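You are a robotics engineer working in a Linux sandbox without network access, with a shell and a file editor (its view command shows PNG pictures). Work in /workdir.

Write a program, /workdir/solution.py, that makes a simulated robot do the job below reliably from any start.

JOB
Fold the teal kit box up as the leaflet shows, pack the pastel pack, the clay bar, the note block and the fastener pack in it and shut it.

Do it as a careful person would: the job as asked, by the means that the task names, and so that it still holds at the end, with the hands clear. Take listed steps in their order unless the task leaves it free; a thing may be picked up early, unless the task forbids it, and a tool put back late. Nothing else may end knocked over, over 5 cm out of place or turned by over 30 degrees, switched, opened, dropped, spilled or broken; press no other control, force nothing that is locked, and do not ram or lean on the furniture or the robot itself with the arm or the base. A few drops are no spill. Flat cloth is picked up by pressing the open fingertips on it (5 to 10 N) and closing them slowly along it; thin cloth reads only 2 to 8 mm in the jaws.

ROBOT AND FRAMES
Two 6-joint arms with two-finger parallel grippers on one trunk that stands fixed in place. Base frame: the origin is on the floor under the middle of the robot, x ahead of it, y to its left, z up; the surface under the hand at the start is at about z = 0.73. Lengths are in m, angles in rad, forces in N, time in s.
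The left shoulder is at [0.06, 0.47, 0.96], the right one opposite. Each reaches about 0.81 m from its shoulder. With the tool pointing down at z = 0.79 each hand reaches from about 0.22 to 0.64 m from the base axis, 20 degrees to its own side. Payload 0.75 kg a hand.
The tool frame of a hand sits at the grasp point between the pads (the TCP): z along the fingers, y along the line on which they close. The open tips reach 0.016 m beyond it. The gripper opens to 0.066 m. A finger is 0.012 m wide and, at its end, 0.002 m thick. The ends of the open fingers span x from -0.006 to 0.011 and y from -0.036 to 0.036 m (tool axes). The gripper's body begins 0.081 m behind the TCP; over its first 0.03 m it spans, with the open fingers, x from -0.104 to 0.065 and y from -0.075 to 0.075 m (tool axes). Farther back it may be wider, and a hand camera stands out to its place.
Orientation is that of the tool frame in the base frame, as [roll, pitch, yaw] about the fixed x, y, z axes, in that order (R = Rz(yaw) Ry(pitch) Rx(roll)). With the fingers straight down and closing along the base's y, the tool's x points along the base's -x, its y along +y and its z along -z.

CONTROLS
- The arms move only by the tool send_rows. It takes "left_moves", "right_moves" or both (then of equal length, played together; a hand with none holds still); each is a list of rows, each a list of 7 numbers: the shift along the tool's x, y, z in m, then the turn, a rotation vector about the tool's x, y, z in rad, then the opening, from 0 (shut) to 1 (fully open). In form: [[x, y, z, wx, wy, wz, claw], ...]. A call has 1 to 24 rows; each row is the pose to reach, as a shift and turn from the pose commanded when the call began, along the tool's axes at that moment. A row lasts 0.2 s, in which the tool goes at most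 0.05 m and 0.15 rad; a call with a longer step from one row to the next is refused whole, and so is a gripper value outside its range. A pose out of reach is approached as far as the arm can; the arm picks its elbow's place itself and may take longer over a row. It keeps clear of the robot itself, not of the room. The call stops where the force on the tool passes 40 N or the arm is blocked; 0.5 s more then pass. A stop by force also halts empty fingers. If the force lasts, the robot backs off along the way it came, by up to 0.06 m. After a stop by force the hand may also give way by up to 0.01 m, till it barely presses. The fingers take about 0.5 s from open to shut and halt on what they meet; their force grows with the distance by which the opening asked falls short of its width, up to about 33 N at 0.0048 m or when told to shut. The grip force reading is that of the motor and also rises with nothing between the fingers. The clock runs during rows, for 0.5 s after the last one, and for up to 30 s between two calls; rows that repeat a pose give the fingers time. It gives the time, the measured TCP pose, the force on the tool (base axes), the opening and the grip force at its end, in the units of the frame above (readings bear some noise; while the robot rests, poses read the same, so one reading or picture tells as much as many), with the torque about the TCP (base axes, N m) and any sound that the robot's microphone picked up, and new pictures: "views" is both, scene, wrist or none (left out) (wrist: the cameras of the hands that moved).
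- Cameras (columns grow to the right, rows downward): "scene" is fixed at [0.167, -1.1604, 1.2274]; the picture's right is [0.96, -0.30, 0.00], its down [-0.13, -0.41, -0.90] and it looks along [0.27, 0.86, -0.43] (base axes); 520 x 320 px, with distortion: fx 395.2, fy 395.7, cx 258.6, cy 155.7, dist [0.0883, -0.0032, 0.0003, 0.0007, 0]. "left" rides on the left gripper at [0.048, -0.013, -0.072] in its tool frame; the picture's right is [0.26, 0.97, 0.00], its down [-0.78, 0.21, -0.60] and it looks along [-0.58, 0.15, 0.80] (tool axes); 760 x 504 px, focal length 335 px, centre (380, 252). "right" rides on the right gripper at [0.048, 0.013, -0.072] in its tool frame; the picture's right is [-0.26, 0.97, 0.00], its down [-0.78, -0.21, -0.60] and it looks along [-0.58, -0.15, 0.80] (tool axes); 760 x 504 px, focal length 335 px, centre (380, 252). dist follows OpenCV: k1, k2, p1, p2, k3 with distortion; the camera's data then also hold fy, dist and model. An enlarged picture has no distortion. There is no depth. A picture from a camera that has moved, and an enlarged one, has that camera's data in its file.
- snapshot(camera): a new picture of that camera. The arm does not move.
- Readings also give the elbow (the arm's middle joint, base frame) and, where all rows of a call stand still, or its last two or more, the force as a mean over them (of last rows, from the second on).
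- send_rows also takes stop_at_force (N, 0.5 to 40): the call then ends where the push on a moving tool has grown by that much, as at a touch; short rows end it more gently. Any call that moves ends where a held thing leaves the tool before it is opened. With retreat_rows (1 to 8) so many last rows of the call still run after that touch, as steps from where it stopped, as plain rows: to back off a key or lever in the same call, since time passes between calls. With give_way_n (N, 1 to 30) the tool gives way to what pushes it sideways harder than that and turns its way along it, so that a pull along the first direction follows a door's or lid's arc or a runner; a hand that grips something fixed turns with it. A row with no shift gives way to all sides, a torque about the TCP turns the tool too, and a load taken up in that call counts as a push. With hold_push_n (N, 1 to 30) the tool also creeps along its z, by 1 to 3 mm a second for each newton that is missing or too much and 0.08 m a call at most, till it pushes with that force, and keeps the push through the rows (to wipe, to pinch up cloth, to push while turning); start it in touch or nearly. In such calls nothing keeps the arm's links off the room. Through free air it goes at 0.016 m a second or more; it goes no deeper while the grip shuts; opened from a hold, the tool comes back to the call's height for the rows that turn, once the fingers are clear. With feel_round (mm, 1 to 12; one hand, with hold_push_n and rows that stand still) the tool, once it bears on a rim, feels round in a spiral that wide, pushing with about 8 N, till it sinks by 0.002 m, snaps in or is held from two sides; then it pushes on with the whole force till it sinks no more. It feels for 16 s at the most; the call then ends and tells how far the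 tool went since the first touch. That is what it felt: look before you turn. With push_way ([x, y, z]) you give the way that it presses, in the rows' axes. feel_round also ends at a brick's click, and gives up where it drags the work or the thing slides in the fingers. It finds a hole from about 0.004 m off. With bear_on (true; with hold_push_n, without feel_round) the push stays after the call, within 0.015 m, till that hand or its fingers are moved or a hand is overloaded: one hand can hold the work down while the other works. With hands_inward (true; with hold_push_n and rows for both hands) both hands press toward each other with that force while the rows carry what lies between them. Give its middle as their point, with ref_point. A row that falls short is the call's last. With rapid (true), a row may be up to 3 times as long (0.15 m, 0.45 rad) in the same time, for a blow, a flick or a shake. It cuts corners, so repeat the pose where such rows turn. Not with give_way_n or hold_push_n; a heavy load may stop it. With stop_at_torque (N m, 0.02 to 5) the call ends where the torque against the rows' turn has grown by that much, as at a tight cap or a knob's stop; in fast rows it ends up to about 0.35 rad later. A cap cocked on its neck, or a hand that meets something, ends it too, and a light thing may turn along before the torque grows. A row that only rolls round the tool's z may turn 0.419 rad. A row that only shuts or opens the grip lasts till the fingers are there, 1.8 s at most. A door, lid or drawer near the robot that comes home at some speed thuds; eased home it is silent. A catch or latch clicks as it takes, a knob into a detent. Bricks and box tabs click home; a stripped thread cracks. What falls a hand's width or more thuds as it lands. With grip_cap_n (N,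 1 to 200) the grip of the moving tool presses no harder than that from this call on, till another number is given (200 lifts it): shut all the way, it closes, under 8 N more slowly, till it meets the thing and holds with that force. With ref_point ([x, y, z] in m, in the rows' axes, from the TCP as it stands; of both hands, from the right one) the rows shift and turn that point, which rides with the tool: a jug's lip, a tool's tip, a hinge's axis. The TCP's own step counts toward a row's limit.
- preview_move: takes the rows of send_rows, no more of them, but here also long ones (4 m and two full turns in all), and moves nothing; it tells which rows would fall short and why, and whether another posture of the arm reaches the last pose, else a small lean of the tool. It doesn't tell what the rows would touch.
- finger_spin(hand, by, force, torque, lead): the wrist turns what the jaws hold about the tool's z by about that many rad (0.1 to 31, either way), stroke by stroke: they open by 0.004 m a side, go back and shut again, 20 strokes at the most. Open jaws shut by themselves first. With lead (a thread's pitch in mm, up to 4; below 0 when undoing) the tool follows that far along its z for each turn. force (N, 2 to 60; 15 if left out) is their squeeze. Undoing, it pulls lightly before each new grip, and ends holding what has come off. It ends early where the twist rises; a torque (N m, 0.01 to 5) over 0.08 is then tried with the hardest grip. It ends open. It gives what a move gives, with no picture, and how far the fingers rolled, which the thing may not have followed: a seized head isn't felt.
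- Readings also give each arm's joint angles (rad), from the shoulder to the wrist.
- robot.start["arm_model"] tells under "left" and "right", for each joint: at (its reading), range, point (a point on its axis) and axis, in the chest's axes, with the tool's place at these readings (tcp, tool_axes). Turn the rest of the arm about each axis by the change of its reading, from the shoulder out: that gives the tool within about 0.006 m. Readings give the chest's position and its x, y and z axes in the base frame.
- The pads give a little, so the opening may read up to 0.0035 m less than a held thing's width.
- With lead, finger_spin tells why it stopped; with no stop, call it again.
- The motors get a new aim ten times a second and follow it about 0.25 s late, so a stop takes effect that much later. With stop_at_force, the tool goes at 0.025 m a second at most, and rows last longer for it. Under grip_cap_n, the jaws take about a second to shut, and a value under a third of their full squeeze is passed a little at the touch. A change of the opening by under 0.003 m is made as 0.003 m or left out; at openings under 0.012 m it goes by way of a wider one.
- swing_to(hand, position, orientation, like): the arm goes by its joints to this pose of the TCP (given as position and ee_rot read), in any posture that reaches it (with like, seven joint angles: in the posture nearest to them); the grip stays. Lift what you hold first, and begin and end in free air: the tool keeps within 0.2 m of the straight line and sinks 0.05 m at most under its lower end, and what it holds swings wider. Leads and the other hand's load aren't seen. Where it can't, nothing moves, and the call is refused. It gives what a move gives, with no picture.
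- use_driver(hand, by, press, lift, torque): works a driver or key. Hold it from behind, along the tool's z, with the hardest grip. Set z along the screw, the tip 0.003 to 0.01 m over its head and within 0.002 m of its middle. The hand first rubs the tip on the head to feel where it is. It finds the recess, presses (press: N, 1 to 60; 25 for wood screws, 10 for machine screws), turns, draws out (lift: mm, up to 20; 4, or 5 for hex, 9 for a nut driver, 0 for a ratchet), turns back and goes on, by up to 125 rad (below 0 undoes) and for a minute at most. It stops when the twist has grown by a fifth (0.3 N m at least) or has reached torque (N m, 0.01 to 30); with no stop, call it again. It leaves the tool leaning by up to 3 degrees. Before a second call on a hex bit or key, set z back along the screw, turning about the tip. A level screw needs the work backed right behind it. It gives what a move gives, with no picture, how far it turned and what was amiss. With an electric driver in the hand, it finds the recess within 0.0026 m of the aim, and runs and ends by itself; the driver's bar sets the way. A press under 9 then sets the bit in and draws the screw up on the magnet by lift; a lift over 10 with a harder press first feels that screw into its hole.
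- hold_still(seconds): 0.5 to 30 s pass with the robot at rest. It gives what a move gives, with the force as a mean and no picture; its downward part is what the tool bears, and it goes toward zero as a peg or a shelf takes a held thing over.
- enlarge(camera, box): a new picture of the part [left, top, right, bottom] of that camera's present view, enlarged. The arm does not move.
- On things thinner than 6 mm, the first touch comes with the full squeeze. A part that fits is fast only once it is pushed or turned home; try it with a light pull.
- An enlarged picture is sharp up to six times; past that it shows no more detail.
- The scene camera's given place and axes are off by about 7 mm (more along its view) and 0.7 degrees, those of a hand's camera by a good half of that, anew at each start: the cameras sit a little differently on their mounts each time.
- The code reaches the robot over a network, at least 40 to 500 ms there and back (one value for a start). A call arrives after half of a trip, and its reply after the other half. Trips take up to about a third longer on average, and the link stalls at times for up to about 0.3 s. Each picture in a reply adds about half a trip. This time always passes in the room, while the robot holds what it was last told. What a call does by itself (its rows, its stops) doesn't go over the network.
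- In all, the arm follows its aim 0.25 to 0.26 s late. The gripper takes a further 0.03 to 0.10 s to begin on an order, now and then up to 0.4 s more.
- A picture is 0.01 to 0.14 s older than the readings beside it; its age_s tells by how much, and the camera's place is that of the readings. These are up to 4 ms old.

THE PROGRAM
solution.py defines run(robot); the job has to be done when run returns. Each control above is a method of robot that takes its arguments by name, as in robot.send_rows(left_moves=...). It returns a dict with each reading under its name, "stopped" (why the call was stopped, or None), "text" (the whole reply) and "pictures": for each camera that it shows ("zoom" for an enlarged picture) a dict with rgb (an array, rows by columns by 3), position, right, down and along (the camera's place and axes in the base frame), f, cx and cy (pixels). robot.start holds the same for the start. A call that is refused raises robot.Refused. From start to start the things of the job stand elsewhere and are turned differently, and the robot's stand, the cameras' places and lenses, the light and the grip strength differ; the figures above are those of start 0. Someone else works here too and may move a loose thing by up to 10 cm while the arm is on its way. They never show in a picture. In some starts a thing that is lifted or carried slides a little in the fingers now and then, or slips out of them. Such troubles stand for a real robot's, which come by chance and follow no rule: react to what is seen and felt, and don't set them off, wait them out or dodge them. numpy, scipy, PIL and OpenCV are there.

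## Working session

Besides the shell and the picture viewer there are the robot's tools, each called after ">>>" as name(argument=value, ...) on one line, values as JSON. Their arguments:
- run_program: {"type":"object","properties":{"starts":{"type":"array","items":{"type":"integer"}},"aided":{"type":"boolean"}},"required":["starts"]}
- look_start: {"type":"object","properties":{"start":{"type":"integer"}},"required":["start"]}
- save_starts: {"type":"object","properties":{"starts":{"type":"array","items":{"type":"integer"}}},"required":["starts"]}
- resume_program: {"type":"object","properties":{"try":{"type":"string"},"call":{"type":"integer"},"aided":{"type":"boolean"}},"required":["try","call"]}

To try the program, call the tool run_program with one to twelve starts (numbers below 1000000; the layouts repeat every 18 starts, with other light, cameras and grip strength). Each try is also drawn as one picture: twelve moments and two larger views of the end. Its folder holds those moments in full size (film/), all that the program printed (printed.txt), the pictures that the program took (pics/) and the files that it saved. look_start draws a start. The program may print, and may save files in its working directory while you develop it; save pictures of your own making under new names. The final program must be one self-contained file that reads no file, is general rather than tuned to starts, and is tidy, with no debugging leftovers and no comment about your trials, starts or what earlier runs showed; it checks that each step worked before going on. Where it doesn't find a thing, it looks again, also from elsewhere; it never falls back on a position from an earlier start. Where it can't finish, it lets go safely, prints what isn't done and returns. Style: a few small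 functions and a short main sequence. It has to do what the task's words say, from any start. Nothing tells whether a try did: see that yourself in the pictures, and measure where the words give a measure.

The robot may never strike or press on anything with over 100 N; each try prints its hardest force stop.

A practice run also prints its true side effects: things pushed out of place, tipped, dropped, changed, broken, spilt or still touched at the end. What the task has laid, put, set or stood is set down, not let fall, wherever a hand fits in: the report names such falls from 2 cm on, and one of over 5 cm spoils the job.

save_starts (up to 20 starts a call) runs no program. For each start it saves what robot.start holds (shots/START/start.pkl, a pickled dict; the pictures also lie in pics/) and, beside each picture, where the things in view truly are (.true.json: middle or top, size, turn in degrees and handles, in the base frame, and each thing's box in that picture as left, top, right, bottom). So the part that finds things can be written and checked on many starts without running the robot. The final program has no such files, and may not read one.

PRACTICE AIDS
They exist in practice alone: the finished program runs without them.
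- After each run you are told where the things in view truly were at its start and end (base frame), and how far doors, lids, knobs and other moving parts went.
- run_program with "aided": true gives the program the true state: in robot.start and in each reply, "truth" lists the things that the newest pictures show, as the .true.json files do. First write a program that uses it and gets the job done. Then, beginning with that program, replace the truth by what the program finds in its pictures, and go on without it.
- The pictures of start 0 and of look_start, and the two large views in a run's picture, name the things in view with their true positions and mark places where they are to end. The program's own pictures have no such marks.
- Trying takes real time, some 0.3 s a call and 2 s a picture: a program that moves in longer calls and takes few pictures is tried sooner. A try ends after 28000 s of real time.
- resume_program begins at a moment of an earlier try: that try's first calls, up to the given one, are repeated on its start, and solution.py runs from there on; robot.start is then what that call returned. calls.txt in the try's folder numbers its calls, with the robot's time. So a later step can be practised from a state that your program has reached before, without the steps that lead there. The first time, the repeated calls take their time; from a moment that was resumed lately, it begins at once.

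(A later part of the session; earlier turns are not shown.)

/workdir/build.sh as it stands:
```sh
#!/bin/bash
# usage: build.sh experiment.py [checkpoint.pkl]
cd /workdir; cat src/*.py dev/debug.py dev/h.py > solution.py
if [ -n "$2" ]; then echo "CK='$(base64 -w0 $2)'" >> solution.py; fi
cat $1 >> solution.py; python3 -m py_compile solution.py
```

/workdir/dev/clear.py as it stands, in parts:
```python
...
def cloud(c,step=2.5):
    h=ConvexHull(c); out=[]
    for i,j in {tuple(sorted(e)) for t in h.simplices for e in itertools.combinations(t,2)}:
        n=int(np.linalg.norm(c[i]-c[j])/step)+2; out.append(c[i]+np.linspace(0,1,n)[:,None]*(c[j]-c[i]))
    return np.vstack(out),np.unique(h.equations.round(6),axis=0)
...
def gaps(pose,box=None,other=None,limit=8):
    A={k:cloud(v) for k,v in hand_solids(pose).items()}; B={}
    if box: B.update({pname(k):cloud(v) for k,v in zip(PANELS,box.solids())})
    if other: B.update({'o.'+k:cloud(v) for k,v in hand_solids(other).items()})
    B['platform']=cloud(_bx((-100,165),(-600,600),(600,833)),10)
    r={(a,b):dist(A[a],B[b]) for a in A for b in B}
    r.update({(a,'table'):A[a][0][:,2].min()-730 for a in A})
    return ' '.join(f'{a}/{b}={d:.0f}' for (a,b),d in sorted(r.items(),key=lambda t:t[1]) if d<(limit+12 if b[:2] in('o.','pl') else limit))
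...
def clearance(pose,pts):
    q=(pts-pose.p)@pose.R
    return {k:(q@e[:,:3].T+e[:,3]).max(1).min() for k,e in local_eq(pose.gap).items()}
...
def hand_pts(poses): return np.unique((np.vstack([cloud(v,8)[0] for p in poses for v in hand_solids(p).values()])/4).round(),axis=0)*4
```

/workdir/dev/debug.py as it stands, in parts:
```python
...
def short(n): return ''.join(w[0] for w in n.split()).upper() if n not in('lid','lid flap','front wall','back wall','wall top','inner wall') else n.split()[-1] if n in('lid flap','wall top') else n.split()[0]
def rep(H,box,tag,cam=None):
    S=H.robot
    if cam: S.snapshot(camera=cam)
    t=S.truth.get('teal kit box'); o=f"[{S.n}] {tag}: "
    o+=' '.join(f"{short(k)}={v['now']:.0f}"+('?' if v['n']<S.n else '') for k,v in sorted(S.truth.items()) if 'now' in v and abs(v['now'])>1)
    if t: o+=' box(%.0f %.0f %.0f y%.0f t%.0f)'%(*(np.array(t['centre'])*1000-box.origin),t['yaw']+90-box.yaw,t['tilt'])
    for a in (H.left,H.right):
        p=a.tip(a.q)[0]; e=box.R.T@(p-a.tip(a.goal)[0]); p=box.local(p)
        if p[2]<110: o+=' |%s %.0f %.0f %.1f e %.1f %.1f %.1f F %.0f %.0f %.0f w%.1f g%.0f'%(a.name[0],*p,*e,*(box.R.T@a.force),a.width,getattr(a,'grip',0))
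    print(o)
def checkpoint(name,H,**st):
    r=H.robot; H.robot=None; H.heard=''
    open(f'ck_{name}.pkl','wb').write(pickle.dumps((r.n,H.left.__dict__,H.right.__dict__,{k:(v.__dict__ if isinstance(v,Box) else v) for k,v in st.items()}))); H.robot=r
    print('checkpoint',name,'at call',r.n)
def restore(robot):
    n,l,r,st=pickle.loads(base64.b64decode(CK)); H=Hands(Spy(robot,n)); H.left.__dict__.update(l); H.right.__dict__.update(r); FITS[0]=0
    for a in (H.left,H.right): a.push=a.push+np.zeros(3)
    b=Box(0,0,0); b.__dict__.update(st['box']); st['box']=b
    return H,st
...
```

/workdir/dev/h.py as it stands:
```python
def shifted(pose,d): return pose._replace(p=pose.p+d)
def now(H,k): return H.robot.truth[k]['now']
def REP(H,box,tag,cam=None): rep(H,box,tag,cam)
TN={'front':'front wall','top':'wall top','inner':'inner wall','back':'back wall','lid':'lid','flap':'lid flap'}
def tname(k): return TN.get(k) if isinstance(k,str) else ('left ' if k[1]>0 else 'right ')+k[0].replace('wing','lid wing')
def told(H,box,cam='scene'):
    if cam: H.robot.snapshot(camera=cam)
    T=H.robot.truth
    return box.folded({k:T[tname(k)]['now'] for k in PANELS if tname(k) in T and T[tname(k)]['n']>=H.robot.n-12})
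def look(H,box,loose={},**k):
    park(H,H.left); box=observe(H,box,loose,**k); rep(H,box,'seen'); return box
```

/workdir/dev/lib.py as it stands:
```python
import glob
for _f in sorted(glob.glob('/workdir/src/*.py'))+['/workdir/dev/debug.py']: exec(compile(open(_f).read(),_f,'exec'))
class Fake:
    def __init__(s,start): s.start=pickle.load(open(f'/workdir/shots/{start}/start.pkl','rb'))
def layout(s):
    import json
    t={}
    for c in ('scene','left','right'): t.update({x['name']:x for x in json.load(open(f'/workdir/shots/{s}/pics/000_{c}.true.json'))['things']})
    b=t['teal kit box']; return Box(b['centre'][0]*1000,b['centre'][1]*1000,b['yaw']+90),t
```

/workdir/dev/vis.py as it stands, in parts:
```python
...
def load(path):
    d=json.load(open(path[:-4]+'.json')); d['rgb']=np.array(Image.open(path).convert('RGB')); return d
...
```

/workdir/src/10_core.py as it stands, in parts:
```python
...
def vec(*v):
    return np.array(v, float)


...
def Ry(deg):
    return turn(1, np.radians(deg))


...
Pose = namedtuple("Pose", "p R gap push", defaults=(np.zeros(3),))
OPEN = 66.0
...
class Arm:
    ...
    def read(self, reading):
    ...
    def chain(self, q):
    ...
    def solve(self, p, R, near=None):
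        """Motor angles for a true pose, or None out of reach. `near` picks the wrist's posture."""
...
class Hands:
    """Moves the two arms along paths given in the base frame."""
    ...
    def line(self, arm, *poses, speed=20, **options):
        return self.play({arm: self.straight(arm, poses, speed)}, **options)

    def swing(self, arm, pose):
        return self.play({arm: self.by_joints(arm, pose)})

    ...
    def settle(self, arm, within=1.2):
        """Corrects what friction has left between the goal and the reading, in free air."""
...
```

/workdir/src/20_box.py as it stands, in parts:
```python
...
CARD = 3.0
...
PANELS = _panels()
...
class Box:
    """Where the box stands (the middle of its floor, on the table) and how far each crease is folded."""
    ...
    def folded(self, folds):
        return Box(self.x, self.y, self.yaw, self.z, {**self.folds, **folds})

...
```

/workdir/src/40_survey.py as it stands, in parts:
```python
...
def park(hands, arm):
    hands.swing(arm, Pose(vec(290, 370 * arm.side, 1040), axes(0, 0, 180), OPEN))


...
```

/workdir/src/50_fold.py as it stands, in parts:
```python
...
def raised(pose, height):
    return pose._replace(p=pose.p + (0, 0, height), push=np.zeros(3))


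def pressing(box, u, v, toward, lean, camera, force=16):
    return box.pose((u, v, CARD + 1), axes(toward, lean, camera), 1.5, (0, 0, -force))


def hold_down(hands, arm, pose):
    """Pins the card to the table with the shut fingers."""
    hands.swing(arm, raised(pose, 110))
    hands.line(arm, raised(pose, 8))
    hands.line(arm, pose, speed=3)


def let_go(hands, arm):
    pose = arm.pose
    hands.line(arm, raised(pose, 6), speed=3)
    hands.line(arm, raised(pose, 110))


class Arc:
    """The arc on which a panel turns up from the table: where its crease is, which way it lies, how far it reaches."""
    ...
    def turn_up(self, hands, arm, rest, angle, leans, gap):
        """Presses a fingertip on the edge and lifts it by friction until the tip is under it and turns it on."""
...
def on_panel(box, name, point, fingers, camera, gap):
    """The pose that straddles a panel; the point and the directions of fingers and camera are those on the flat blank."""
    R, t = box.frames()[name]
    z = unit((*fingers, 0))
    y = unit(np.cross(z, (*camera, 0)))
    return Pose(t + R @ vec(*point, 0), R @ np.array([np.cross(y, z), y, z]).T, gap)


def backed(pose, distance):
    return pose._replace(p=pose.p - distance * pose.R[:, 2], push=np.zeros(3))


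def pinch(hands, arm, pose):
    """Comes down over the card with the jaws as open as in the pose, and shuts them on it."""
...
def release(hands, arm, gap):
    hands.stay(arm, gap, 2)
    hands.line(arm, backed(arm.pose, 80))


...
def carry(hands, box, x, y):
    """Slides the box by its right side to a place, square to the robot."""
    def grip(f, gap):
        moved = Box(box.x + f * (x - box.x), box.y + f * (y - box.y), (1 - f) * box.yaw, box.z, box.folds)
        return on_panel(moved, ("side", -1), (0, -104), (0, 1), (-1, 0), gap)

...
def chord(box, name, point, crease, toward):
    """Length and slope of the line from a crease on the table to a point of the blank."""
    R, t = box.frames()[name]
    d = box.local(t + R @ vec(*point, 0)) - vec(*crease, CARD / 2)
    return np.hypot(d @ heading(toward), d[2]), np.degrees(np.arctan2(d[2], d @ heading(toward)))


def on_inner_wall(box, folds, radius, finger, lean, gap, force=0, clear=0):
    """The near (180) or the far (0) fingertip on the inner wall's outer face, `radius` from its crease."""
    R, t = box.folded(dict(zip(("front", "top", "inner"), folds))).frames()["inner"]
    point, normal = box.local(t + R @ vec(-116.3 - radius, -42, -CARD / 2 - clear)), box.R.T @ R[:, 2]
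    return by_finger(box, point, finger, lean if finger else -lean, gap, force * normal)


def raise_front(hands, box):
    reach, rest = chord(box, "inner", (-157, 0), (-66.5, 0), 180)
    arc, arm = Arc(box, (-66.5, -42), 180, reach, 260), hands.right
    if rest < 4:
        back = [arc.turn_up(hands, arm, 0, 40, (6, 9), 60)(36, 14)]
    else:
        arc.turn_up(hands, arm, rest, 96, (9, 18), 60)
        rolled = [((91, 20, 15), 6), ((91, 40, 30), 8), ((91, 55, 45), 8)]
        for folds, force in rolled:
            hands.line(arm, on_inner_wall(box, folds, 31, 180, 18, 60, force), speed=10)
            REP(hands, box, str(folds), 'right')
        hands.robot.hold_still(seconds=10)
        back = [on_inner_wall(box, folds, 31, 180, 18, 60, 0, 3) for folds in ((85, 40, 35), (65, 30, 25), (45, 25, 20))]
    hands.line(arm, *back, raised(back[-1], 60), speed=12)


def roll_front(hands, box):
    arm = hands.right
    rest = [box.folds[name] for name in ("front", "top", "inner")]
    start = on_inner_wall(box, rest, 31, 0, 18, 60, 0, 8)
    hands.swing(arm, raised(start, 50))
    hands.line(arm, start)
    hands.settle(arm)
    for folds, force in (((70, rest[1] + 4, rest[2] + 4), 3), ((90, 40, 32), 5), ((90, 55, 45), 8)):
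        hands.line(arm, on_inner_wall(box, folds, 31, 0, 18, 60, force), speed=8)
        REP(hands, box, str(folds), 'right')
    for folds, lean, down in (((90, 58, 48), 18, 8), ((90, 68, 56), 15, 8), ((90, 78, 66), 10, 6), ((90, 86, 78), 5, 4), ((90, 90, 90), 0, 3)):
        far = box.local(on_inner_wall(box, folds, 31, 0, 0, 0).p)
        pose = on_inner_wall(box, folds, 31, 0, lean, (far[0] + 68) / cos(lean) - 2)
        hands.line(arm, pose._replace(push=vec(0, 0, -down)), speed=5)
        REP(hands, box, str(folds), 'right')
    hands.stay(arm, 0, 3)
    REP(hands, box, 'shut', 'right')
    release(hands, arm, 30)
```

>>> resume_program(try="runs/027_start7", call=183, aided=true)

```text
start 7: the program ran to its end; ended at 518 s after 53 calls; force stops 3, the hardest at 51 N; side effects: none; picture: runs/032_start7/film.png
truly, at the start (base frame, m): teal kit box middle [0.335, -0.153, 0.731], turned -84.0 degrees; pastel pack middle [0.423, 0.202, 0.747], turned -82.0 degrees; teal kit box inside top [0.337, -0.152, 0.733], turned -84.0 degrees; clay bar middle [0.333, 0.19, 0.748], turned -82.0 degrees; note block middle [0.436, 0.1, 0.747], turned -82.0 degrees; fastener pack middle [0.347, 0.088, 0.748], turned -82.0 degrees; school goods board middle [0.384, 0.151, 0.734], turned -82.0 degrees; teal kit box left front ear middle [0.235, -0.06, 0.731], turned to -0.0 degrees (shut 90.0, open 0.0); teal kit box left side middle [0.325, -0.05, 0.731], turned to 0.0 degrees (shut 90.0, open 0.0); teal kit box front wall middle [0.248, -0.162, 0.731], turned to -0.0 degrees (shut 90.0, open 0.0); teal kit box wall top middle [0.223, -0.164, 0.731], turned to -0.0 degrees (shut 90.0, open 0.0); teal kit box inner wall middle [0.198,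 -0.167, 0.731], turned to -0.0 degrees (shut 90.0, open 0.0); teal kit box left back ear middle [0.412, -0.041, 0.731], turned to 0.0 degrees (shut 90.0, open 0.0); teal kit box left lid wing middle [0.499, -0.042, 0.731], turned to 0.0 degrees (shut 90.0, open 0.0); teal kit box back wall middle [0.423, -0.143, 0.731], turned to -0.0 degrees (shut 90.0, open 0.0); teal kit box right front ear middle [0.256, -0.265, 0.731], turned to -0.0 degrees (shut 90.0, open 0.0)
truly, at the end (base frame, m): teal kit box middle [0.384, -0.131, 0.731], turned -91.0 degrees; pastel pack middle [0.423, 0.202, 0.747], turned -82.0 degrees; teal kit box inside top [0.386, -0.131, 0.733], turned -91.0 degrees; clay bar middle [0.333, 0.19, 0.748], turned -82.0 degrees; note block middle [0.436, 0.1, 0.747], turned -82.0 degrees; fastener pack middle [0.347, 0.088, 0.748], turned -82.0 degrees; teal kit box right front ear middle [0.317, -0.186, 0.756], turned to 83.2 degrees (shut 90.0, open 0.0); teal kit box right side middle [0.382, -0.215, 0.753], turned to 83.3 degrees (shut 90.0, open 0.0); teal kit box front wall middle [0.296, -0.129, 0.732], turned to 0.4 degrees (shut 90.0, open 0.0); teal kit box wall top middle [0.271, -0.128, 0.732], turned to -0.0 degrees (shut 90.0, open 0.0); teal kit box left side middle [0.386, -0.047, 0.753], turned to 84.0 degrees (shut 90.0, open 0.0); teal kit box inner wall middle [0.247, -0.128, 0.732], turned to -0.0 degrees (shut 90.0, open 0.0); teal kit box left front ear middle [0.319, -0.072, 0.756], turned to 83.0 degrees (shut 90.0, open 0.0); teal kit box left back ear middle [0.474, -0.049, 0.753], turned to -0.3 degrees (shut 90.0, open 0.0); teal kit box back wall middle [0.472, -0.133, 0.732], turned to 0.0 degrees (shut 90.0, open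 0.0); teal kit box right back ear middle [0.47, -0.217, 0.753], turned to -0.5 degrees (shut 90.0, open 0.0)
truly, parts that move: teal kit box left front ear turns from 90 (shut) to 0 (open) degrees: -0 at the start, -0.3 to 139.9 on the way, 83 at the end; teal kit box left side turns from 90 (shut) to 0 (open) degrees: 0 at the start, 0 to 84.9 on the way, 84 at the end; teal kit box front wall turns from 90 (shut) to 0 (open) degrees: -0 at the start, -0 to 0.5 on the way, 0.4 at the end; teal kit box wall top turns from 90 (shut) to 0 (open) degrees: -0 at the start, -0 to -0 on the way, -0 at the end; teal kit box inner wall turns from 90 (shut) to 0 (open) degrees: -0 at the start, -0 to -0 on the way, -0 at the end; teal kit box left back ear turns from 90 (shut) to 0 (open) degrees: 0 at the start, -0.3 to 0 on the way, -0.3 at the end; teal kit box left lid wing turns from 90 (shut) to 0 (open) degrees: 0 at the start, -0.1 to 0.7 on the way, -0 at the end; teal kit box back wall turns from 90 (shut) to 0 (open) degrees: -0 at the start, -1 to 0.1 on the way, 0 at the end
d its limit at 42 N (the readings are from after the stop) (hand on the robot's body); the commanded pose is now the measured one
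[207] preload: LFE=83 LS=84 RFE=83 RS=83 box(-4 -4 -0 y0 t0) |l 21 8 4.4 e -0.0 -0.0 0.1 F -1 2 1 w1.3 g0 |r -106 -43 13.8 e 21.2 0.0 10.7 F -4 -2 3 w59.5 g0
[209] turned: LFE=83 LS=84 RFE=83 RS=83 box(-4 -4 1 y0 t0) |l 21 8 4.4 e 0.1 -0.0 0.1 F -0 1 0 w1.3 g0 |r -90 -47 71.7 e 17.4 -3.5 8.7 F -1 0 -4 w59.5 g0
[211] after2: LFE=83 LS=84 RFE=83 RS=83 box(-4 -4 1 y0 t0) |l 21 8 4.4 e 0.1 -0.0 0.1 F -2 1 1 w1.3 g0
checkpoint hooked at call 211
   ! 212 right hand out of reach, approached as far as the arm can: row 5 (row 5: the arm would meet the robot's body; short by 0.021 m and 0.035 rad)
   ! 213 right hand out of reach, approached as far as the arm can: row 1 (row 1: the arm would meet the robot's body; short by 0.018 m and 0.017 rad)
[215] (70, 4.0, 4.0): LFE=83 LS=84 RFE=83 RS=83 box(-4 -4 1 y0 t0) |l 21 8 4.4 e 0.1 -0.0 0.1 F -0 1 0 w1.3 g0 |r -118 -37 73.1 e 1.8 2.0 3.5 F -4 -3 2 w59.5 g0
[217] (90, 40, 32): LFE=83 LS=84 RFE=83 RS=83 box(-4 -4 1 y0 t0) |l 21 8 4.4 e 0.2 0.1 0.1 F -1 1 -0 w1.3 g0 |r -64 -41 51.2 e -2.8 -1.8 -0.7 F -4 -3 2 w59.5 g0
[219] (90, 55, 45): LFE=83 LS=84 RFE=83 RS=83 box(-4 -4 1 y0 t0) |l 21 8 4.4 e 0.2 0.1 0.1 F -0 1 0 w1.3 g0 |r -67 -43 31.6 e -8.4 -3.5 -4.0 F -2 -2 3 w59.5 g0
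[221] (90, 58, 48): LFE=83 LS=84 RFE=83 RS=83 box(-4 -4 1 y0 t0) |l 21 8 4.4 e 0.2 0.1 0.1 F -1 1 -0 w1.3 g0 |r -56 -45 29.6 e -7.8 -4.7 -5.9 F -3 -3 2 w37.4 g0
[223] (90, 68, 56): LFE=83 LS=84 RFE=83 RS=83 box(-4 -4 1 y0 t0) |l 21 8 4.3 e 0.2 0.1 -0.0 F 0 0 0 w1.3 g0 |r -58 -45 22.2 e -7.8 -4.3 -4.6 F -4 -3 2 w34.6 g0
[225] (90, 78, 66): LFE=83 LS=84 RFE=83 RS=83 box(-4 -4 1 y0 t0) |l 21 8 4.3 e 0.2 0.1 -0.0 F -0 1 -0 w1.3 g0 |r -61 -43 15.6 e -7.5 -2.1 -4.1 F -4 -2 2 w25.6 g0
[227] (90, 86, 78): LFE=83 LS=84 RFE=83 RS=83 box(-4 -4 1 y0 t0) |l 21 8 4.3 e 0.2 0.1 -0.0 F -0 0 1 w1.3 g0 |r -63 -42 13.4 e -4.8 -0.5 -1.6 F -3 -2 3 w16.0 g0
[229] (90, 90, 90): LFE=83 LS=84 RFE=83 RS=83 box(-4 -4 1 y0 t0) |l 21 8 4.3 e 0.2 0.1 -0.0 F 1 0 0 w1.3 g0 |r -66 -41 13.4 e -4.3 0.6 -0.2 F -3 -3 4 w7.7 g0
[231] shut: LFE=83 LS=84 RFE=88 RS=83 box(-8 -6 1 y-1 t0) |l 21 8 4.3 e 0.1 -0.0 -0.0 F -0 0 1 w1.3 g0 |r -66 -40 13.6 e -4.3 1.7 -0.0 F -4 -2 3 w1.9 g33
[234] rolled: LFE=83 LS=84 RFE=83 RS=83 box(-8 -6 1 y-1 t0) |l 21 8 4.3 e 0.1 -0.0 -0.0 F 0 -0 -0 w1.3 g0 |r -65 -64 92.6 e -2.4 0.1 2.1 F 4 5 -3 w29.8 g0
checkpoint rolled at call 236
```

```bash
cd /workdir && head -12 runs/032_start7/printed.txt | cut -c1-260; python3 - <<'E'
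exec(open('/workdir/dev/lib.py').read())
L=pickle.load(open('runs/032_start7/log.pkl','rb')); H=Hands(Fake(7)); A=H.right
for i,(n,q,qs,g,f,t) in enumerate([l for l in L if l[0]=='right'][:24]):
    p,R=A.chain(q)[:2]; ch=A.chain(q)[2]
    rail=np.array([(x,y,-d) for x in(-20,15) for y in(-76,76) for d in (90,113)])@R.T+p
    k=rail[:,0].argmin()
    if i>7: print(i,p.round(),'rail',rail[k].round(),rail[rail[:,0]<rail[k,0]+15][:,2].min().round(),'F',f.round())
E
```

```text
   ! 197 right hand out of reach, approached as far as the arm can: row 4 (row 4: the arm would meet the robot's body; short by 0.016 m and 0.0 rad)
   ! 198 right hand out of reach, approached as far as the arm can: row 3 (row 3: the arm would meet the robot's body; short by 0.004 m and 0.0 rad)
   ! 199 stopped in row 10 (right hand): the force on the tool passed its limit at 40 N (the readings are from after the stop) (hand on the robot's body); the commanded pose is now the measured one
[199] preload: LFE=83 LS=84 RFE=83 RS=83 box(-4 -4 -0 y0 t0) |l 21 8 3.6 e 0.0 0.0 0.0 F -2 2 3 w1.0 g0 |r -132 -40 26.7 e 0.0 0.0 0.0 F -2 -2 10 w59.5 g0
   ! 200 stopped in row 3 (right hand): the force on the tool passed its limit at 51 N (the readings are from after the stop) (hand on the robot's body); the commanded pose is now the measured one
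[201] turned: LFE=83 LS=84 RFE=83 RS=83 box(-4 -4 -0 y0 t0) |l 21 8 3.9 e 0.0 0.0 0.0 F -3 4 4 w1.3 g0 |r -128 -39 22.2 e 0.0 0.0 0.0 F 5 4 -6 w59.5 g0
[203] after1: LFE=83 LS=84 RFE=83 RS=83 box(-4 -4 -0 y0 t0) |l 21 8 4.2 e 0.0 -0.0 0.3 F -2 2 -0 w1.3 g0
   ! 205 right hand out of reach, approached as far as the arm can: row 4 (row 4: the arm would meet the robot's body; short by 0.01 m and 0.0 rad)
   ! 206 stopped in row 9 (right hand): the force on the tool passed its limit at 42 N (the readings are from after the stop) (hand on the robot's body); the commanded pose is now the measured one
[207] preload: LFE=83 LS=84 RFE=83 RS=83 box(-4 -4 -0 y0 t0) |l 21 8 4.4 e -0.0 -0.0 0.1 F -1 2 1 w1.3 g0 |r -106 -43 13.8 e 21.2 0.0 10.7 F -4 -2 3 w59.5 g0
[209] turned: LFE=83 LS=84 RFE=83 RS=83 box(-4 -4 1 y0 t0) |l 21 8 4.4 e 0.1 -0.0 0.1 F -0 1 0 w1.3 g0 |r -90 -47 71.7 e 17.4 -3.5 8.7 F -1 0 -4 w59.5 g0
[211] after2: LFE=83 LS=84 RFE=83 RS=83 box(-4 -4 1 y0 t0) |l 21 8 4.4 e 0.1 -0.0 0.1 F -2 1 1 w1.3 g0
8 [ 280. -371. 1035.] rail [ 262. -447. 1125.] 1125.0 F [3. 2. 2.]
9 [ 280. -371. 1035.] rail [ 262. -447. 1124.] 1124.0 F [2. 1. 1.]
10 [ 280. -372. 1034.] rail [ 262. -447. 1124.] 1124.0 F [4. 2. 1.]
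11 [ 280. -372. 1034.] rail [ 262. -447. 1124.] 1124.0 F [2. 1. 0.]
12 [ 256. -177.  804.] rail [ 170. -211.  905.] 883.0 F [0. 1. 3.]
13 [ 256. -177.  758.] rail [ 170. -212.  859.] 837.0 F [-0.  0.  3.]
14 [ 257. -175.  758.] rail [ 170. -212.  857.] 835.0 F [ 0. -1.  8.]
15 [ 257. -174.  757.] rail [ 171. -211.  857.] 835.0 F [-2. -2. 10.]
16 [ 261. -172.  753.] rail [ 175. -210.  852.] 830.0 F [ 5.  4. -6.]
17 [ 261. -175.  854.] rail [ 170. -210.  950.] 928.0 F [ 2. -0. -4.]
18 [ 254. -174.  812.] rail [ 167. -211.  911.] 889.0 F [-1.  2.  2.]
19 [ 255. -175.  759.] rail [ 168. -211.  858.] 836.0 F [0. 1. 3.]
20 [ 255. -173.  757.] rail [ 168. -211.  857.] 835.0 F [-1. -2.  7.]
21 [ 283. -177.  744.] rail [ 191. -210.  841.] 819.0 F [-4. -2.  3.]
22 [ 299. -181.  801.] rail [ 203. -213.  894.] 872.0 F [-1.  0. -4.]
23 [ 266. -177.  852.] rail [ 174. -211.  947.] 925.0 F [ 1. -1. -4.]
```

```bash
cd /workdir && sed -i 's/_bx((-100,165)/_bx((-100,180)/' dev/clear.py && python3 - <<'E'
s=open('src/50_fold.py').read()
a=s.index('def raise_front'); b=s.index('def roll_front')
s=s[:a]+'''def raise_front(hands, box):
    reach, rest = chord(box, "inner", (-157, 0), (-66.5, 0), 180)
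    arc, arm = Arc(box, (-66.5, -42), 180, reach, 260), hands.right
    if rest < 4:
        back = [arc.turn_up(hands, arm, 0, 44, (0, 8), OPEN)(36, 12)]
    else:
        pose = arc.turn_up(hands, arm, rest, 98, (0, 15), OPEN)
        hands.robot.hold_still(seconds=10)
        back = [pose(85, 1), pose(70, 1), pose(55, 1), pose(45, 6)]
    hands.line(arm, *back, raised(back[-1], 50), speed=12)


'''+s[b:]
a=s.index("    start = on_inner_wall(box, rest, 31, 0"); b=s.index("    for folds, lean, down in")
s=s[:a]+'''    start = on_inner_wall(box, rest, 33, 0, 18, 2, 0, 16)
    hands.swing(arm, raised(start, 50))
    hands.line(arm, start)
    hands.settle(arm)
    hands.line(arm, on_inner_wall(box, rest, 33, 0, 18, 2, 0, 6), speed=5)
    for folds, force, gap, clear in (((70, rest[1] + 3, rest[2] + 3), 2, 20, 2), ((90, 10, 10), 4, 50, 0), ((90, 25, 20), 6, 60, 0), ((90, 40, 32), 7, 60, 0), ((90, 52, 42), 8, 60, 0)):
        hands.line(arm, on_inner_wall(box, folds, 32, 0, 18, gap, force, clear), speed=8)
        REP(hands, box, str(folds), 'right')
'''+s[b:]
open('src/50_fold.py','w').write(s)
E
cat > dev/e16.py <<'E'
def run(robot):
    H,st=restore(robot); box=st['box']; L,Rr=H.left,H.right
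    box=Box(340.7,-148.6,5.8,box.z,box.folds).folded({("side",1):84}); box=carry(H,box,404,-125); park(H,Rr)
    hold_down(H,L,pressing(box,-10,12,100,32,10))
    raise_front(H,box); box=told(H,box); rep(H,box,'after1')
    raise_front(H,box); box=told(H,box); rep(H,box,'after2')
    let_go(H,L); box=look(H,box,{'front':(0,90)}); box=told(H,box)
    box=carry(H,box,340,-135); box=look(H,box,{'front':(0,90)}); box=told(H,box); park(H,Rr)
    checkpoint('hooked',H,box=box)
    hold_down(H,L,pressing(box,22,14,100,30,10))
    roll_front(H,box); rep(H,box,'rolled','right')
    let_go(H,L)
    checkpoint('rolled',H,box=box)
E
./build.sh dev/e16.py runs/027_start7/ck_ears.pkl
```

```text
(no output)
```

>>> resume_program(try="runs/027_start7", call=183, aided=true)

```text
start 7: the program ran to its end; ended at 594 s after 98 calls; force stops 0; side effects: none; picture: runs/033_start7/film.png
truly, at the start (base frame, m): teal kit box middle [0.335, -0.153, 0.731], turned -84.0 degrees; pastel pack middle [0.423, 0.202, 0.747], turned -82.0 degrees; teal kit box inside top [0.337, -0.152, 0.733], turned -84.0 degrees; clay bar middle [0.333, 0.19, 0.748], turned -82.0 degrees; note block middle [0.436, 0.1, 0.747], turned -82.0 degrees; fastener pack middle [0.347, 0.088, 0.748], turned -82.0 degrees; school goods board middle [0.384, 0.151, 0.734], turned -82.0 degrees; teal kit box left front ear middle [0.235, -0.06, 0.731], turned to -0.0 degrees (shut 90.0, open 0.0); teal kit box left side middle [0.325, -0.05, 0.731], turned to 0.0 degrees (shut 90.0, open 0.0); teal kit box front wall middle [0.248, -0.162, 0.731], turned to -0.0 degrees (shut 90.0, open 0.0); teal kit box wall top middle [0.223, -0.164, 0.731], turned to -0.0 degrees (shut 90.0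, open 0.0); teal kit box inner wall middle [0.198, -0.167, 0.731], turned to -0.0 degrees (shut 90.0, open 0.0); teal kit box left back ear middle [0.412, -0.041, 0.731], turned to 0.0 degrees (shut 90.0, open 0.0); teal kit box left lid wing middle [0.499, -0.042, 0.731], turned to 0.0 degrees (shut 90.0, open 0.0); teal kit box back wall middle [0.423, -0.143, 0.731], turned to -0.0 degrees (shut 90.0, open 0.0); teal kit box right front ear middle [0.256, -0.265, 0.731], turned to -0.0 degrees (shut 90.0, open 0.0)
truly, at the end (base frame, m): teal kit box middle [0.334, -0.137, 0.732], turned -91.0 degrees; pastel pack middle [0.423, 0.202, 0.747], turned -82.0 degrees; teal kit box inside top [0.335, -0.137, 0.733], turned -91.0 degrees; clay bar middle [0.333, 0.19, 0.748], turned -82.0 degrees; note block middle [0.436, 0.1, 0.747], turned -82.0 degrees; fastener pack middle [0.347, 0.088, 0.748], turned -82.0 degrees; teal kit box right front ear middle [0.267, -0.195, 0.757], turned to 83.2 degrees (shut 90.0, open 0.0); teal kit box right side middle [0.333, -0.223, 0.753], turned to 79.6 degrees (shut 90.0, open 0.0); teal kit box left side middle [0.335, -0.054, 0.753], turned to 83.9 degrees (shut 90.0, open 0.0); teal kit box front wall middle [0.245, -0.136, 0.732], turned to 0.5 degrees (shut 90.0, open 0.0); teal kit box wall top middle [0.221, -0.136, 0.732], turned to 1.2 degrees (shut 90.0, open 0.0); teal kit box left front ear middle [0.268, -0.08, 0.756], turned to 83.1 degrees (shut 90.0, open 0.0); teal kit box left back ear middle [0.422, -0.055, 0.753], turned to -0.3 degrees (shut 90.0, open 0.0); teal kit box inner wall middle [0.196, -0.136, 0.733], turned to 1.3 degrees (shut 90.0, open 0.0); teal kit box back wall middle [0.422, -0.139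, 0.732], turned to -0.0 degrees (shut 90.0, open 0.0); teal kit box right back ear middle [0.42, -0.224, 0.753], turned to -0.5 degrees (shut 90.0, open 0.0)
truly, parts that move: teal kit box left front ear turns from 90 (shut) to 0 (open) degrees: -0 at the start, -0 to 83.3 on the way, 83.1 at the end; teal kit box left side turns from 90 (shut) to 0 (open) degrees: 0 at the start, 0 to 84.1 on the way, 83.9 at the end; teal kit box front wall turns from 90 (shut) to 0 (open) degrees: -0 at the start, -0.1 to 0.9 on the way, 0.5 at the end; teal kit box wall top turns from 90 (shut) to 0 (open) degrees: -0 at the start, -0 to 1.3 on the way, 1.2 at the end; teal kit box inner wall turns from 90 (shut) to 0 (open) degrees: -0 at the start, -0 to 1.4 on the way, 1.3 at the end; teal kit box left back ear turns from 90 (shut) to 0 (open) degrees: 0 at the start, -0.3 to 0 on the way, -0.3 at the end; teal kit box left lid wing turns from 90 (shut) to 0 (open) degrees: 0 at the start, 0 to 0 on the way, 0 at the end; teal kit box back wall turns from 90 (shut) to 0 (open) degrees: -0 at the start, -0.4 to 0.1 on the way, -0 at the end
 short by 0.003 m and 0.017 rad)
   ! 253 right hand out of reach, approached as far as the arm can: row 2 (row 2: the arm would meet the robot's body; short by 0.01 m and 0.035 rad)
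   ! 254 right hand out of reach, approached as far as the arm can: row 1 (row 1: the arm would meet the robot's body; short by 0.004 m and 0.017 rad)
[256] (70, 4.2, 4.3): inner=1 LFE=83 LS=84 RFE=83 RS=80 top=1 box(-4 -4 -0 y0 t0) |l 20 13 3.2 e -2.2 -1.3 -0.8 F -3 5 24 w0.6 g0 |r -101 -38 79.6 e 1.2 2.7 3.5 F -0 -0 -5 w20.5 g0
[258] (90, 10, 10): inner=1 LFE=83 LS=84 RFE=83 RS=80 top=1 box(-4 -4 -0 y0 t0) |l 20 13 3.2 e -2.2 -1.4 -0.8 F -3 4 23 w0.6 g0 |r -76 -39 76.5 e 3.1 0.4 2.2 F -4 -3 1 w50.6 g0
[260] (90, 25, 20): inner=1 LFE=83 LS=84 RFE=83 RS=80 top=1 box(-4 -4 -0 y0 t0) |l 20 13 3.2 e -2.1 -1.4 -0.8 F -3 5 23 w0.6 g0 |r -67 -41 65.6 e 3.1 -2.0 0.2 F -3 -3 3 w60.5 g0
[262] (90, 40, 32): inner=1 LFE=83 LS=84 RFE=83 RS=80 top=1 box(-4 -4 -0 y0 t0) |l 20 12 3.1 e -2.1 -1.5 -0.9 F -3 4 22 w0.6 g0 |r -63 -43 49.5 e -2.2 -3.3 -2.6 F -3 -3 3 w60.5 g0
[264] (90, 52, 42): inner=1 LFE=83 LS=84 RFE=83 RS=80 top=1 box(-4 -4 -0 y0 t0) |l 20 12 3.1 e -2.1 -1.5 -0.9 F -2 4 22 w0.6 g0 |r -58 -42 37.4 e -0.5 -2.1 -1.6 F 3 -3 5 w60.5 g0
[266] (90, 58, 48): inner=1 LFE=83 LS=84 RFE=83 RS=80 top=1 box(-4 -4 -0 y0 t0) |l 20 12 3.1 e -2.1 -1.6 -0.9 F -2 4 22 w0.3 g0 |r -53 -43 30.3 e -4.9 -2.4 -5.2 F -3 -4 2 w37.4 g0
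[268] (90, 68, 56): inner=1 LFE=83 LS=84 RFE=83 RS=80 top=1 box(-4 -4 -0 y0 t0) |l 20 12 3.1 e -2.0 -1.6 -0.9 F -1 4 22 w0.3 g0 |r -56 -44 22.3 e -6.1 -3.6 -4.5 F -3 -3 2 w34.6 g0
[270] (90, 78, 66): inner=1 LFE=83 LS=84 RFE=83 RS=80 top=1 box(-4 -4 -0 y0 t0) |l 20 12 3.1 e -2.0 -1.6 -0.9 F -2 3 22 w0.3 g0 |r -59 -43 16.4 e -5.4 -1.9 -3.2 F -4 -3 3 w25.6 g0
[272] (90, 86, 78): inner=1 LFE=83 LS=84 RFE=83 RS=80 top=1 box(-4 -4 -0 y0 t0) |l 20 12 3.1 e -2.0 -1.7 -0.9 F -3 4 23 w0.3 g0 |r -62 -41 13.4 e -4.0 0.6 -1.6 F -3 -4 2 w16.6 g0
[274] (90, 90, 90): inner=1 LFE=83 LS=84 RFE=83 RS=80 top=1 box(-4 -4 -0 y0 t0) |l 20 12 3.1 e -2.0 -1.7 -0.9 F -6 10 22 w0.3 g0 |r -67 -41 14.0 e -4.5 1.0 0.4 F -3 -2 4 w7.0 g0
[276] shut: inner=1 LFE=83 LS=84 RFE=88 RS=80 top=1 box(-4 -4 -0 y-1 t0) |l 19 12 3.3 e -2.6 -1.8 -0.7 F -5 8 22 w0.3 g0 |r -63 -40 14.6 e -0.4 1.6 1.0 F -0 -3 3 w1.9 g33
[279] rolled: inner=1 LFE=83 LS=84 RFE=83 RS=80 top=1 box(-4 -4 -0 y-1 t0) |l 19 12 3.3 e -2.6 -1.9 -0.7 F -5 8 22 w0.3 g0 |r -64 -61 90.4 e -2.0 3.3 -0.1 F 3 5 -3 w29.8 g0
checkpoint rolled at call 281
```

```bash
cd /workdir && head -16 runs/033_start7/printed.txt | cut -c1-200
```

```text
[202] preload: LFE=83 LS=84 RFE=83 RS=83 box(-2 -3 -0 y0 t0) |l -7 11 2.7 e 2.6 -1.4 -1.3 F 0 0 21 w0.0 g0 |r -122 -39 3.2 e 2.0 2.7 3.2 F -18 -6 16 w65.0 g0
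[204] turned: LFE=83 LS=84 RFE=83 RS=82 box(0 -3 -0 y1 t0) |l -7 11 2.8 e 3.2 -1.4 -1.2 F -2 5 22 w0.0 g0 |r -85 -48 67.6 e 15.2 -5.2 -0.1 F 4 4 -3 w65.6 g0
[206] after1: LFE=83 LS=84 RFE=83 RS=82 box(0 -3 -0 y1 t0) |l -7 11 2.8 e 3.2 -1.5 -1.2 F -3 5 22 w0.0 g0 |r -119 -41 104.8 e 0.8 1.9 -1.7 F 1 -1 -5 w65.6 g0
[213] preload: LFE=83 LS=84 RFE=83 RS=82 box(0 -3 -0 y1 t0) |l -7 11 2.7 e 3.5 -1.5 -1.3 F -0 3 20 w0.0 g0 |r -120 -40 3.3 e 4.4 1.8 3.3 F -13 -2 6 w65.9 g1
[215] turned: inner=1 LFE=83 LS=84 RFE=83 RS=81 top=1 box(0 -3 -0 y1 t0) |l -6 11 3.0 e 3.9 -1.4 -1.0 F -1 4 21 w0.0 g0 |r -84 -49 70.9 e 15.5 -5.3 3.2 F 5 3 -4 w65.6 g0
[217] after2: inner=1 LFE=83 LS=84 RFE=83 RS=81 top=1 box(0 -3 -0 y1 t0) |l -6 11 3.0 e 3.9 -1.4 -1.0 F -1 3 21 w0.0 g0 |r -120 -42 107.8 e -0.3 0.4 1.3 F 0 -0 -5 w65.6 g0
  fit1: 408.4 -123.6 1.0 front=1~1 LS=85~1 LFE=83~3 RS=82~1 RFE=83~3 n=256/287
[227] seen: inner=1 LFE=83 LS=84 RFE=83 RS=81 top=1 box(-5 -2 -0 y-0 t0)
  fit2: 339.4 -135.5 -0.2 front=-1~1 LS=87~1 LFE=83~3 RS=82~1 RFE=83~3 n=259/294
[245] seen: inner=1 LFE=83 LS=84 RFE=83 RS=80 top=1 box(-5 -2 1 y0 t0)
checkpoint hooked at call 247
   ! 252 right hand out of reach, approached as far as the arm can: row 18 (row 18: the arm would meet the robot's body; short by 0.003 m and 0.017 rad)
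   ! 253 right hand out of reach, approached as far as the arm can: row 2 (row 2: the arm would meet the robot's body; short by 0.01 m and 0.035 rad)
   ! 254 right hand out of reach, approached as far as the arm can: row 1 (row 1: the arm would meet the robot's body; short by 0.004 m and 0.017 rad)
[256] (70, 4.2, 4.3): inner=1 LFE=83 LS=84 RFE=83 RS=80 top=1 box(-4 -4 -0 y0 t0) |l 20 13 3.2 e -2.2 -1.3 -0.8 F -3 5 24 w0.6 g0 |r -101 -38 79.6 e 1.2 2.7 3.5 F -0 -0 -5 w20.5 g0
[258] (90, 10, 10): inner=1 LFE=83 LS=84 RFE=83 RS=80 top=1 box(-4 -4 -0 y0 t0) |l 20 13 3.2 e -2.2 -1.4 -0.8 F -3 4 23 w0.6 g0 |r -76 -39 76.5 e 3.1 0.4 2.2 F -4 -3 1 w50.6 g0
```

```bash
cd /workdir && python3 - <<'E'
s=open('src/50_fold.py').read()
a=s.index('def raise_front'); b=s.index('def roll_front')
s=s[:a]+'''def tipped(box, pose, u, angle):
    """The pose after the box has been tipped forward (backward if negative) about its crease at u."""
    R, crease = box.R @ Ry(angle) @ box.R.T, box.origin + box.R @ vec(u, 0, CARD / 2)
    return pose._replace(p=crease + R @ (pose.p - crease), R=R @ pose.R)


def tip_up(hands, box, grip, u, angle):
    """Creases the box at u by tipping its body up, so that the panel beyond stands off the table afterwards."""
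    arm = hands.right
    pinch(hands, arm, grip)
    arc = [tipped(box, grip._replace(gap=0), u, a) for a in np.linspace(0, angle, 7)]
    hands.line(arm, *arc, speed=12)
    REP(hands, box, 'tipped', 'scene')
    hands.robot.hold_still(seconds=8)
    hands.line(arm, *arc[::-1], speed=12)
    release(hands, arm, grip.gap)


def crease_front(hands, box):
    hold_down(hands, hands.left, pressing(box, -82, -12, 108, 27, 198))
    tip_up(hands, box, on_panel(box, ("side", -1), (35, -104), (-0.36, 1), (-1, 0), 24), -66.5, -50)
    let_go(hands, hands.left)


def raise_front(hands, box):
    reach, rest = chord(box, "inner", (-157, 0), (-66.5, 0), 180)
    pose = Arc(box, (-66.5, -42), 180, reach, 260).turn_up(hands, hands.right, rest, 98, (2, 15), OPEN)
    hands.robot.hold_still(seconds=10)
    back = [pose(85, 1), pose(70, 1), pose(55, 1), pose(45, 6)]
    hands.line(hands.right, *back, raised(back[-1], 50), speed=12)


'''+s[b:]
s=s.replace("rest, 33, 0, 18, 2,","rest, 33, 0, 14, 2,")
open('src/50_fold.py','w').write(s)
E
cat > dev/c1.py <<'E'
exec(open('/workdir/dev/clear.py').read())
H=Hands(Fake(7))
box=Box(375,-140,0,folds={('side',1):84,('side',-1):84,('front ear',1):85,('front ear',-1):85})
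hold=pressing(box,-82,-12,108,27,198); g=on_panel(box,("side",-1),(35,-104),(-0.36,1),(-1,0),3.2)
print(H.left.solve(hold.p,hold.R))
class T(Box):
    def solids(s): return [c if k in('front','top','inner') else np.array([tipped(s,Pose(p,np.eye(3),0),-66.5,s.a).p for p in c]) for k,c in zip(PANELS,Box.solids(s))]
t=T(box.x,box.y,0,folds=box.folds)
for t.a in (0,-25,-40,-50,-55):
    p=tipped(box,g,-66.5,t.a); print(t.a,H.right.solve(p.p,p.R) is not None,'L',gaps(hold,t),'R',gaps(p,t,hold))
E
python3 dev/c1.py
```

```text
[-1.2  1.1  0.9 -0.   0.7 -1.5]
0 True L f+/front=-0 f-/front=1 f+/LFE=1 f+/table=3 f-/table=4 R f+/RS=0 f-/RS=0 f-/RBE=3 f+/RBE=3
-25 True L f+/front=-0 f+/LFE=-0 f-/front=1 f+/table=3 f-/table=4 f-/floor=7 f+/floor=7 R f+/RS=0 f-/RS=0 f-/RBE=3 f+/RBE=3
-40 True L mount/LS=-8 f+/front=-0 f-/front=1 f+/table=3 f-/table=4 f+/LFE=5 mount/LBE=5 f+/floor=7 f-/floor=8 R f+/RS=0 f-/RS=0 f-/RBE=3 f+/RBE=3
-50 True L mount/LS=-16 mount/LBE=-7 f+/front=-0 f-/front=1 f+/table=3 f-/table=4 R f-/RS=0 f+/RS=0 f-/RBE=3 f+/RBE=3
-55 True L mount/LS=-15 mount/LBE=-10 f+/front=-0 f-/front=1 mount/floor=3 f+/table=3 mount/back=3 f-/table=4 wrist/LS=6 rail/LS=7 R f+/RS=0 f-/RS=0 f-/RBE=3 f+/RBE=3 rail/o.rail=19
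```

```bash
cd /workdir && cat >> dev/c1.py <<'E'
B=[];O=[]
for t.a in (0,-25,-40,-52):
    B.append(np.vstack([cloud(v,4)[0] for k,v in zip(PANELS,t.solids()) if k not in('front','top','inner')])); O.append(tipped(box,g,-66.5,t.a))
B=np.vstack(B); B=B[B[:,2]>742]; B=np.unique((B/2).round(),axis=0)*2; O=hand_pts(O)
P=np.array([(185,y,z) for y in range(-300,100,6) for z in (800,820,836)]+[(x,y,836) for y in range(-300,100,8) for x in range(100,185,8)])
res=[]
for v in (-25,-15):
 for toward in (80,90,100,110,120,130):
  for lean in (22,26,30,34):
   for dc in range(-150,151,15):
    p=pressing(box,-82,v,toward,lean,toward+dc); q=H.left.solve(p.p-(0,15,0),p.R)
    if q is None: continue
    c=[min(clearance(p,X).values()) for X in (B,P,O)]
    res.append((min(c[0],c[1],c[2]/2),v,toward,lean,toward+dc,*c))
res.sort(reverse=True)
for r in res[:10]: print(np.round(r))
E
python3 dev/c1.py | tail -10
```

```text
[  6. -15. 120.  26. 255.   7.   6.  28.]
[  6. -15. 120.  26. 270.   6.   8.  23.]
[  6. -15. 110.  26. 260.   6.  12.  21.]
[  6. -15. 120.  30. 255.   6.   7.  32.]
[  6. -15. 130.  34. 175.   6.  12.  25.]
[  5. -15. 120.  30.  60.   6.   5.  16.]
[  5. -15. 130.  30. 175.   5.  12.  18.]
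[  4. -15. 120.  30.  75.   5.   6.   7.]
[  3. -15. 120.  26. 180.   3.  20.  15.]
[  3. -15. 130.  34. 250.   7.   3.  27.]
```

```bash
cd /workdir && sed -i 's/pressing(box, -82, -12, 108, 27, 198)/pressing(box, -82, -15, 130, 33, 175)/' src/50_fold.py && cat > dev/e16.py <<'E'
def run(robot):
    H,st=restore(robot); box=st['box']; L,Rr=H.left,H.right
    box=Box(340.7,-148.6,5.8,box.z,box.folds).folded({("side",1):84}); box=carry(H,box,375,-125); park(H,Rr)
    crease_front(H,box); box=look(H,box,{'front':(0,90)}); box=told(H,box); park(H,Rr)
    checkpoint('creased',H,box=box)
    if box.folds['front']<10: return
    hold_down(H,L,pressing(box,22,12,100,32,10))
    raise_front(H,box); box=told(H,box); rep(H,box,'after2')
    checkpoint('hooked',H,box=box)
    roll_front(H,box); rep(H,box,'rolled','right')
    let_go(H,L)
    checkpoint('rolled',H,box=box)
E
sed -i 's/ and abs(v\[.now.\])>1)/ and abs(v["now"])>1 and abs(v["now"]-SEEN.get(k,0))>1.5)/; s/^def rep(H,box,tag,cam=None):/SEEN={}\ndef rep(H,box,tag,cam=None):/; s/^    if t: o+=/    SEEN.update({k:v["now"] for k,v in S.truth.items() if "now" in v and abs(v["now"]-SEEN.get(k,0))>1.5})\n    if t: o+=/' dev/debug.py; sed -i 's/ and abs(v\["now"\])>1 and / and /' dev/debug.py; ./build.sh dev/e16.py runs/027_start7/ck_ears.pkl
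```

```text
(no output)
```

>>> resume_program(try="runs/027_start7", call=183, aided=true)

```text
start 7: the program ran to its end; ended at 504 s after 32 calls; force stops 0; side effects: none; picture: runs/034_start7/film.png
truly, at the start (base frame, m): teal kit box middle [0.335, -0.153, 0.731], turned -84.0 degrees; pastel pack middle [0.423, 0.202, 0.747], turned -82.0 degrees; teal kit box inside top [0.337, -0.152, 0.733], turned -84.0 degrees; clay bar middle [0.333, 0.19, 0.748], turned -82.0 degrees; note block middle [0.436, 0.1, 0.747], turned -82.0 degrees; fastener pack middle [0.347, 0.088, 0.748], turned -82.0 degrees; school goods board middle [0.384, 0.151, 0.734], turned -82.0 degrees; teal kit box left front ear middle [0.235, -0.06, 0.731], turned to -0.0 degrees (shut 90.0, open 0.0); teal kit box left side middle [0.325, -0.05, 0.731], turned to 0.0 degrees (shut 90.0, open 0.0); teal kit box front wall middle [0.248, -0.162, 0.731], turned to -0.0 degrees (shut 90.0, open 0.0); teal kit box wall top middle [0.223, -0.164, 0.731], turned to -0.0 degrees (shut 90.0, open 0.0); teal kit box inner wall middle [0.198, -0.167, 0.731], turned to -0.0 degrees (shut 90.0, open 0.0); teal kit box left back ear middle [0.412, -0.041, 0.731], turned to 0.0 degrees (shut 90.0, open 0.0); teal kit box left lid wing middle [0.499, -0.042, 0.731], turned to 0.0 degrees (shut 90.0, open 0.0); teal kit box back wall middle [0.423, -0.143, 0.731], turned to -0.0 degrees (shut 90.0, open 0.0); teal kit box right front ear middle [0.256, -0.265, 0.731], turned to -0.0 degrees (shut 90.0, open 0.0)
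truly, at the end (base frame, m): teal kit box middle [0.372, -0.13, 0.732], turned -90.0 degrees; pastel pack middle [0.423, 0.202, 0.747], turned -82.0 degrees; teal kit box inside top [0.374, -0.13, 0.733], turned -90.0 degrees; clay bar middle [0.333, 0.19, 0.748], turned -82.0 degrees; note block middle [0.436, 0.1, 0.747], turned -82.0 degrees; fastener pack middle [0.347, 0.088, 0.748], turned -82.0 degrees; teal kit box right side middle [0.372, -0.214, 0.753], turned to 84.2 degrees (shut 90.0, open 0.0); teal kit box right front ear middle [0.305, -0.187, 0.756], turned to 82.5 degrees (shut 90.0, open 0.0); teal kit box right back ear middle [0.46, -0.214, 0.753], turned to -0.5 degrees (shut 90.0, open 0.0); teal kit box inner wall middle [0.235, -0.13, 0.742], turned to 0.1 degrees (shut 90.0, open 0.0); teal kit box wall top middle [0.26, -0.13, 0.738], turned to 0.8 degrees (shut 90.0, open 0.0); school goods board middle [0.384, 0.151, 0.734], turned -82.0 degrees; teal kit box front wall middle [0.284, -0.13, 0.735], turned to 8.6 degrees (shut 90.0, open 0.0); teal kit box left front ear middle [0.306, -0.073, 0.756], turned to 82.6 degrees (shut 90.0, open 0.0); teal kit box back wall middle [0.461, -0.13, 0.732], turned to -0.1 degrees (shut 90.0, open 0.0); teal kit box right lid wing middle [0.546, -0.224, 0.732], turned to 0.1 degrees (shut 90.0, open 0.0)
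truly, parts that move: teal kit box left front ear turns from 90 (shut) to 0 (open) degrees: -0 at the start, -0 to 83.3 on the way, 82.6 at the end; teal kit box left side turns from 90 (shut) to 0 (open) degrees: 0 at the start, 0 to 84.1 on the way, 84 at the end; teal kit box front wall turns from 90 (shut) to 0 (open) degrees: -0 at the start, -0.1 to 49.4 on the way, 8.6 at the end; teal kit box wall top turns from 90 (shut) to 0 (open) degrees: -0 at the start, -0 to 0.8 on the way, 0.8 at the end; teal kit box inner wall turns from 90 (shut) to 0 (open) degrees: -0 at the start, -0 to 0.1 on the way, 0.1 at the end; teal kit box left back ear turns from 90 (shut) to 0 (open) degrees: 0 at the start, -0.3 to 0 on the way, -0.3 at the end; teal kit box left lid wing turns from 90 (shut) to 0 (open) degrees: 0 at the start, 0 to 0 on the way, 0 at the end; teal kit box back wall turns from 90 (shut) to 0 (open) degrees: -0 at the start, -0.6 to -0 on the way, -0.1 at the end
[200] tipped: front=49 LFE=83 LS=84 RFE=82 RS=85 box(-26 -5 51 y0 t49) |l -85 -17 5.5 e -2.7 -2.2 1.5 F -4 10 26 w1.0 g0 |r -17 -86 90.0 e 1.4 -2.4 -3.6 F 6 4 -6 w1.9 g33
  fit1: 377.6 -127.6 -0.2 front=8~1 LS=86~1 LFE=80~3 RS=85~1 RFE=81~3 n=290/323
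[213] seen: front=9 box(-6 -2 1 y0 t0)
checkpoint creased at call 215
```

```bash
cd /workdir && python3 - <<'E'
s=open('src/50_fold.py').read()
a=s.index('def tip_up'); b=s.index('def raise_front')
s=s[:a]+'''def crease_front(hands, box):
    """Pins the front wall and tips the box's body up over it, so that the wall stands off the table afterwards."""
    hold_down(hands, hands.left, pressing(box, -82, -15, 130, 33, 175))
    grip = on_panel(box, ("side", -1), (35, -104), (-0.36, 1), (-1, 0), 24)
    pinch(hands, hands.right, grip)
    arc = [tipped(box, grip._replace(gap=0), -66.5, -a) for a in np.linspace(0, 54, 7)]
    hands.line(hands.right, *arc, speed=12)
    REP(hands, box, 'tipped', 'scene')
    hands.robot.hold_still(seconds=10)
    hands.line(hands.right, *arc[:3:-1], speed=12)
    let_go(hands, hands.left)
    hands.line(hands.right, *arc[3::-1], speed=12)
    release(hands, hands.right, grip.gap)


'''+s[b:]
s=s.replace("""    hands.line(arm, raised(pose, 6), speed=3)
    hands.line(arm, raised(pose, 110))""","""    hands.line(arm, raised(pose, 6), speed=3)
    hands.line(arm, raised(backed(pose, 50), 70))""")
open('src/50_fold.py','w').write(s)
E
./build.sh dev/e16.py runs/027_start7/ck_ears.pkl
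```

```text
(no output)
```

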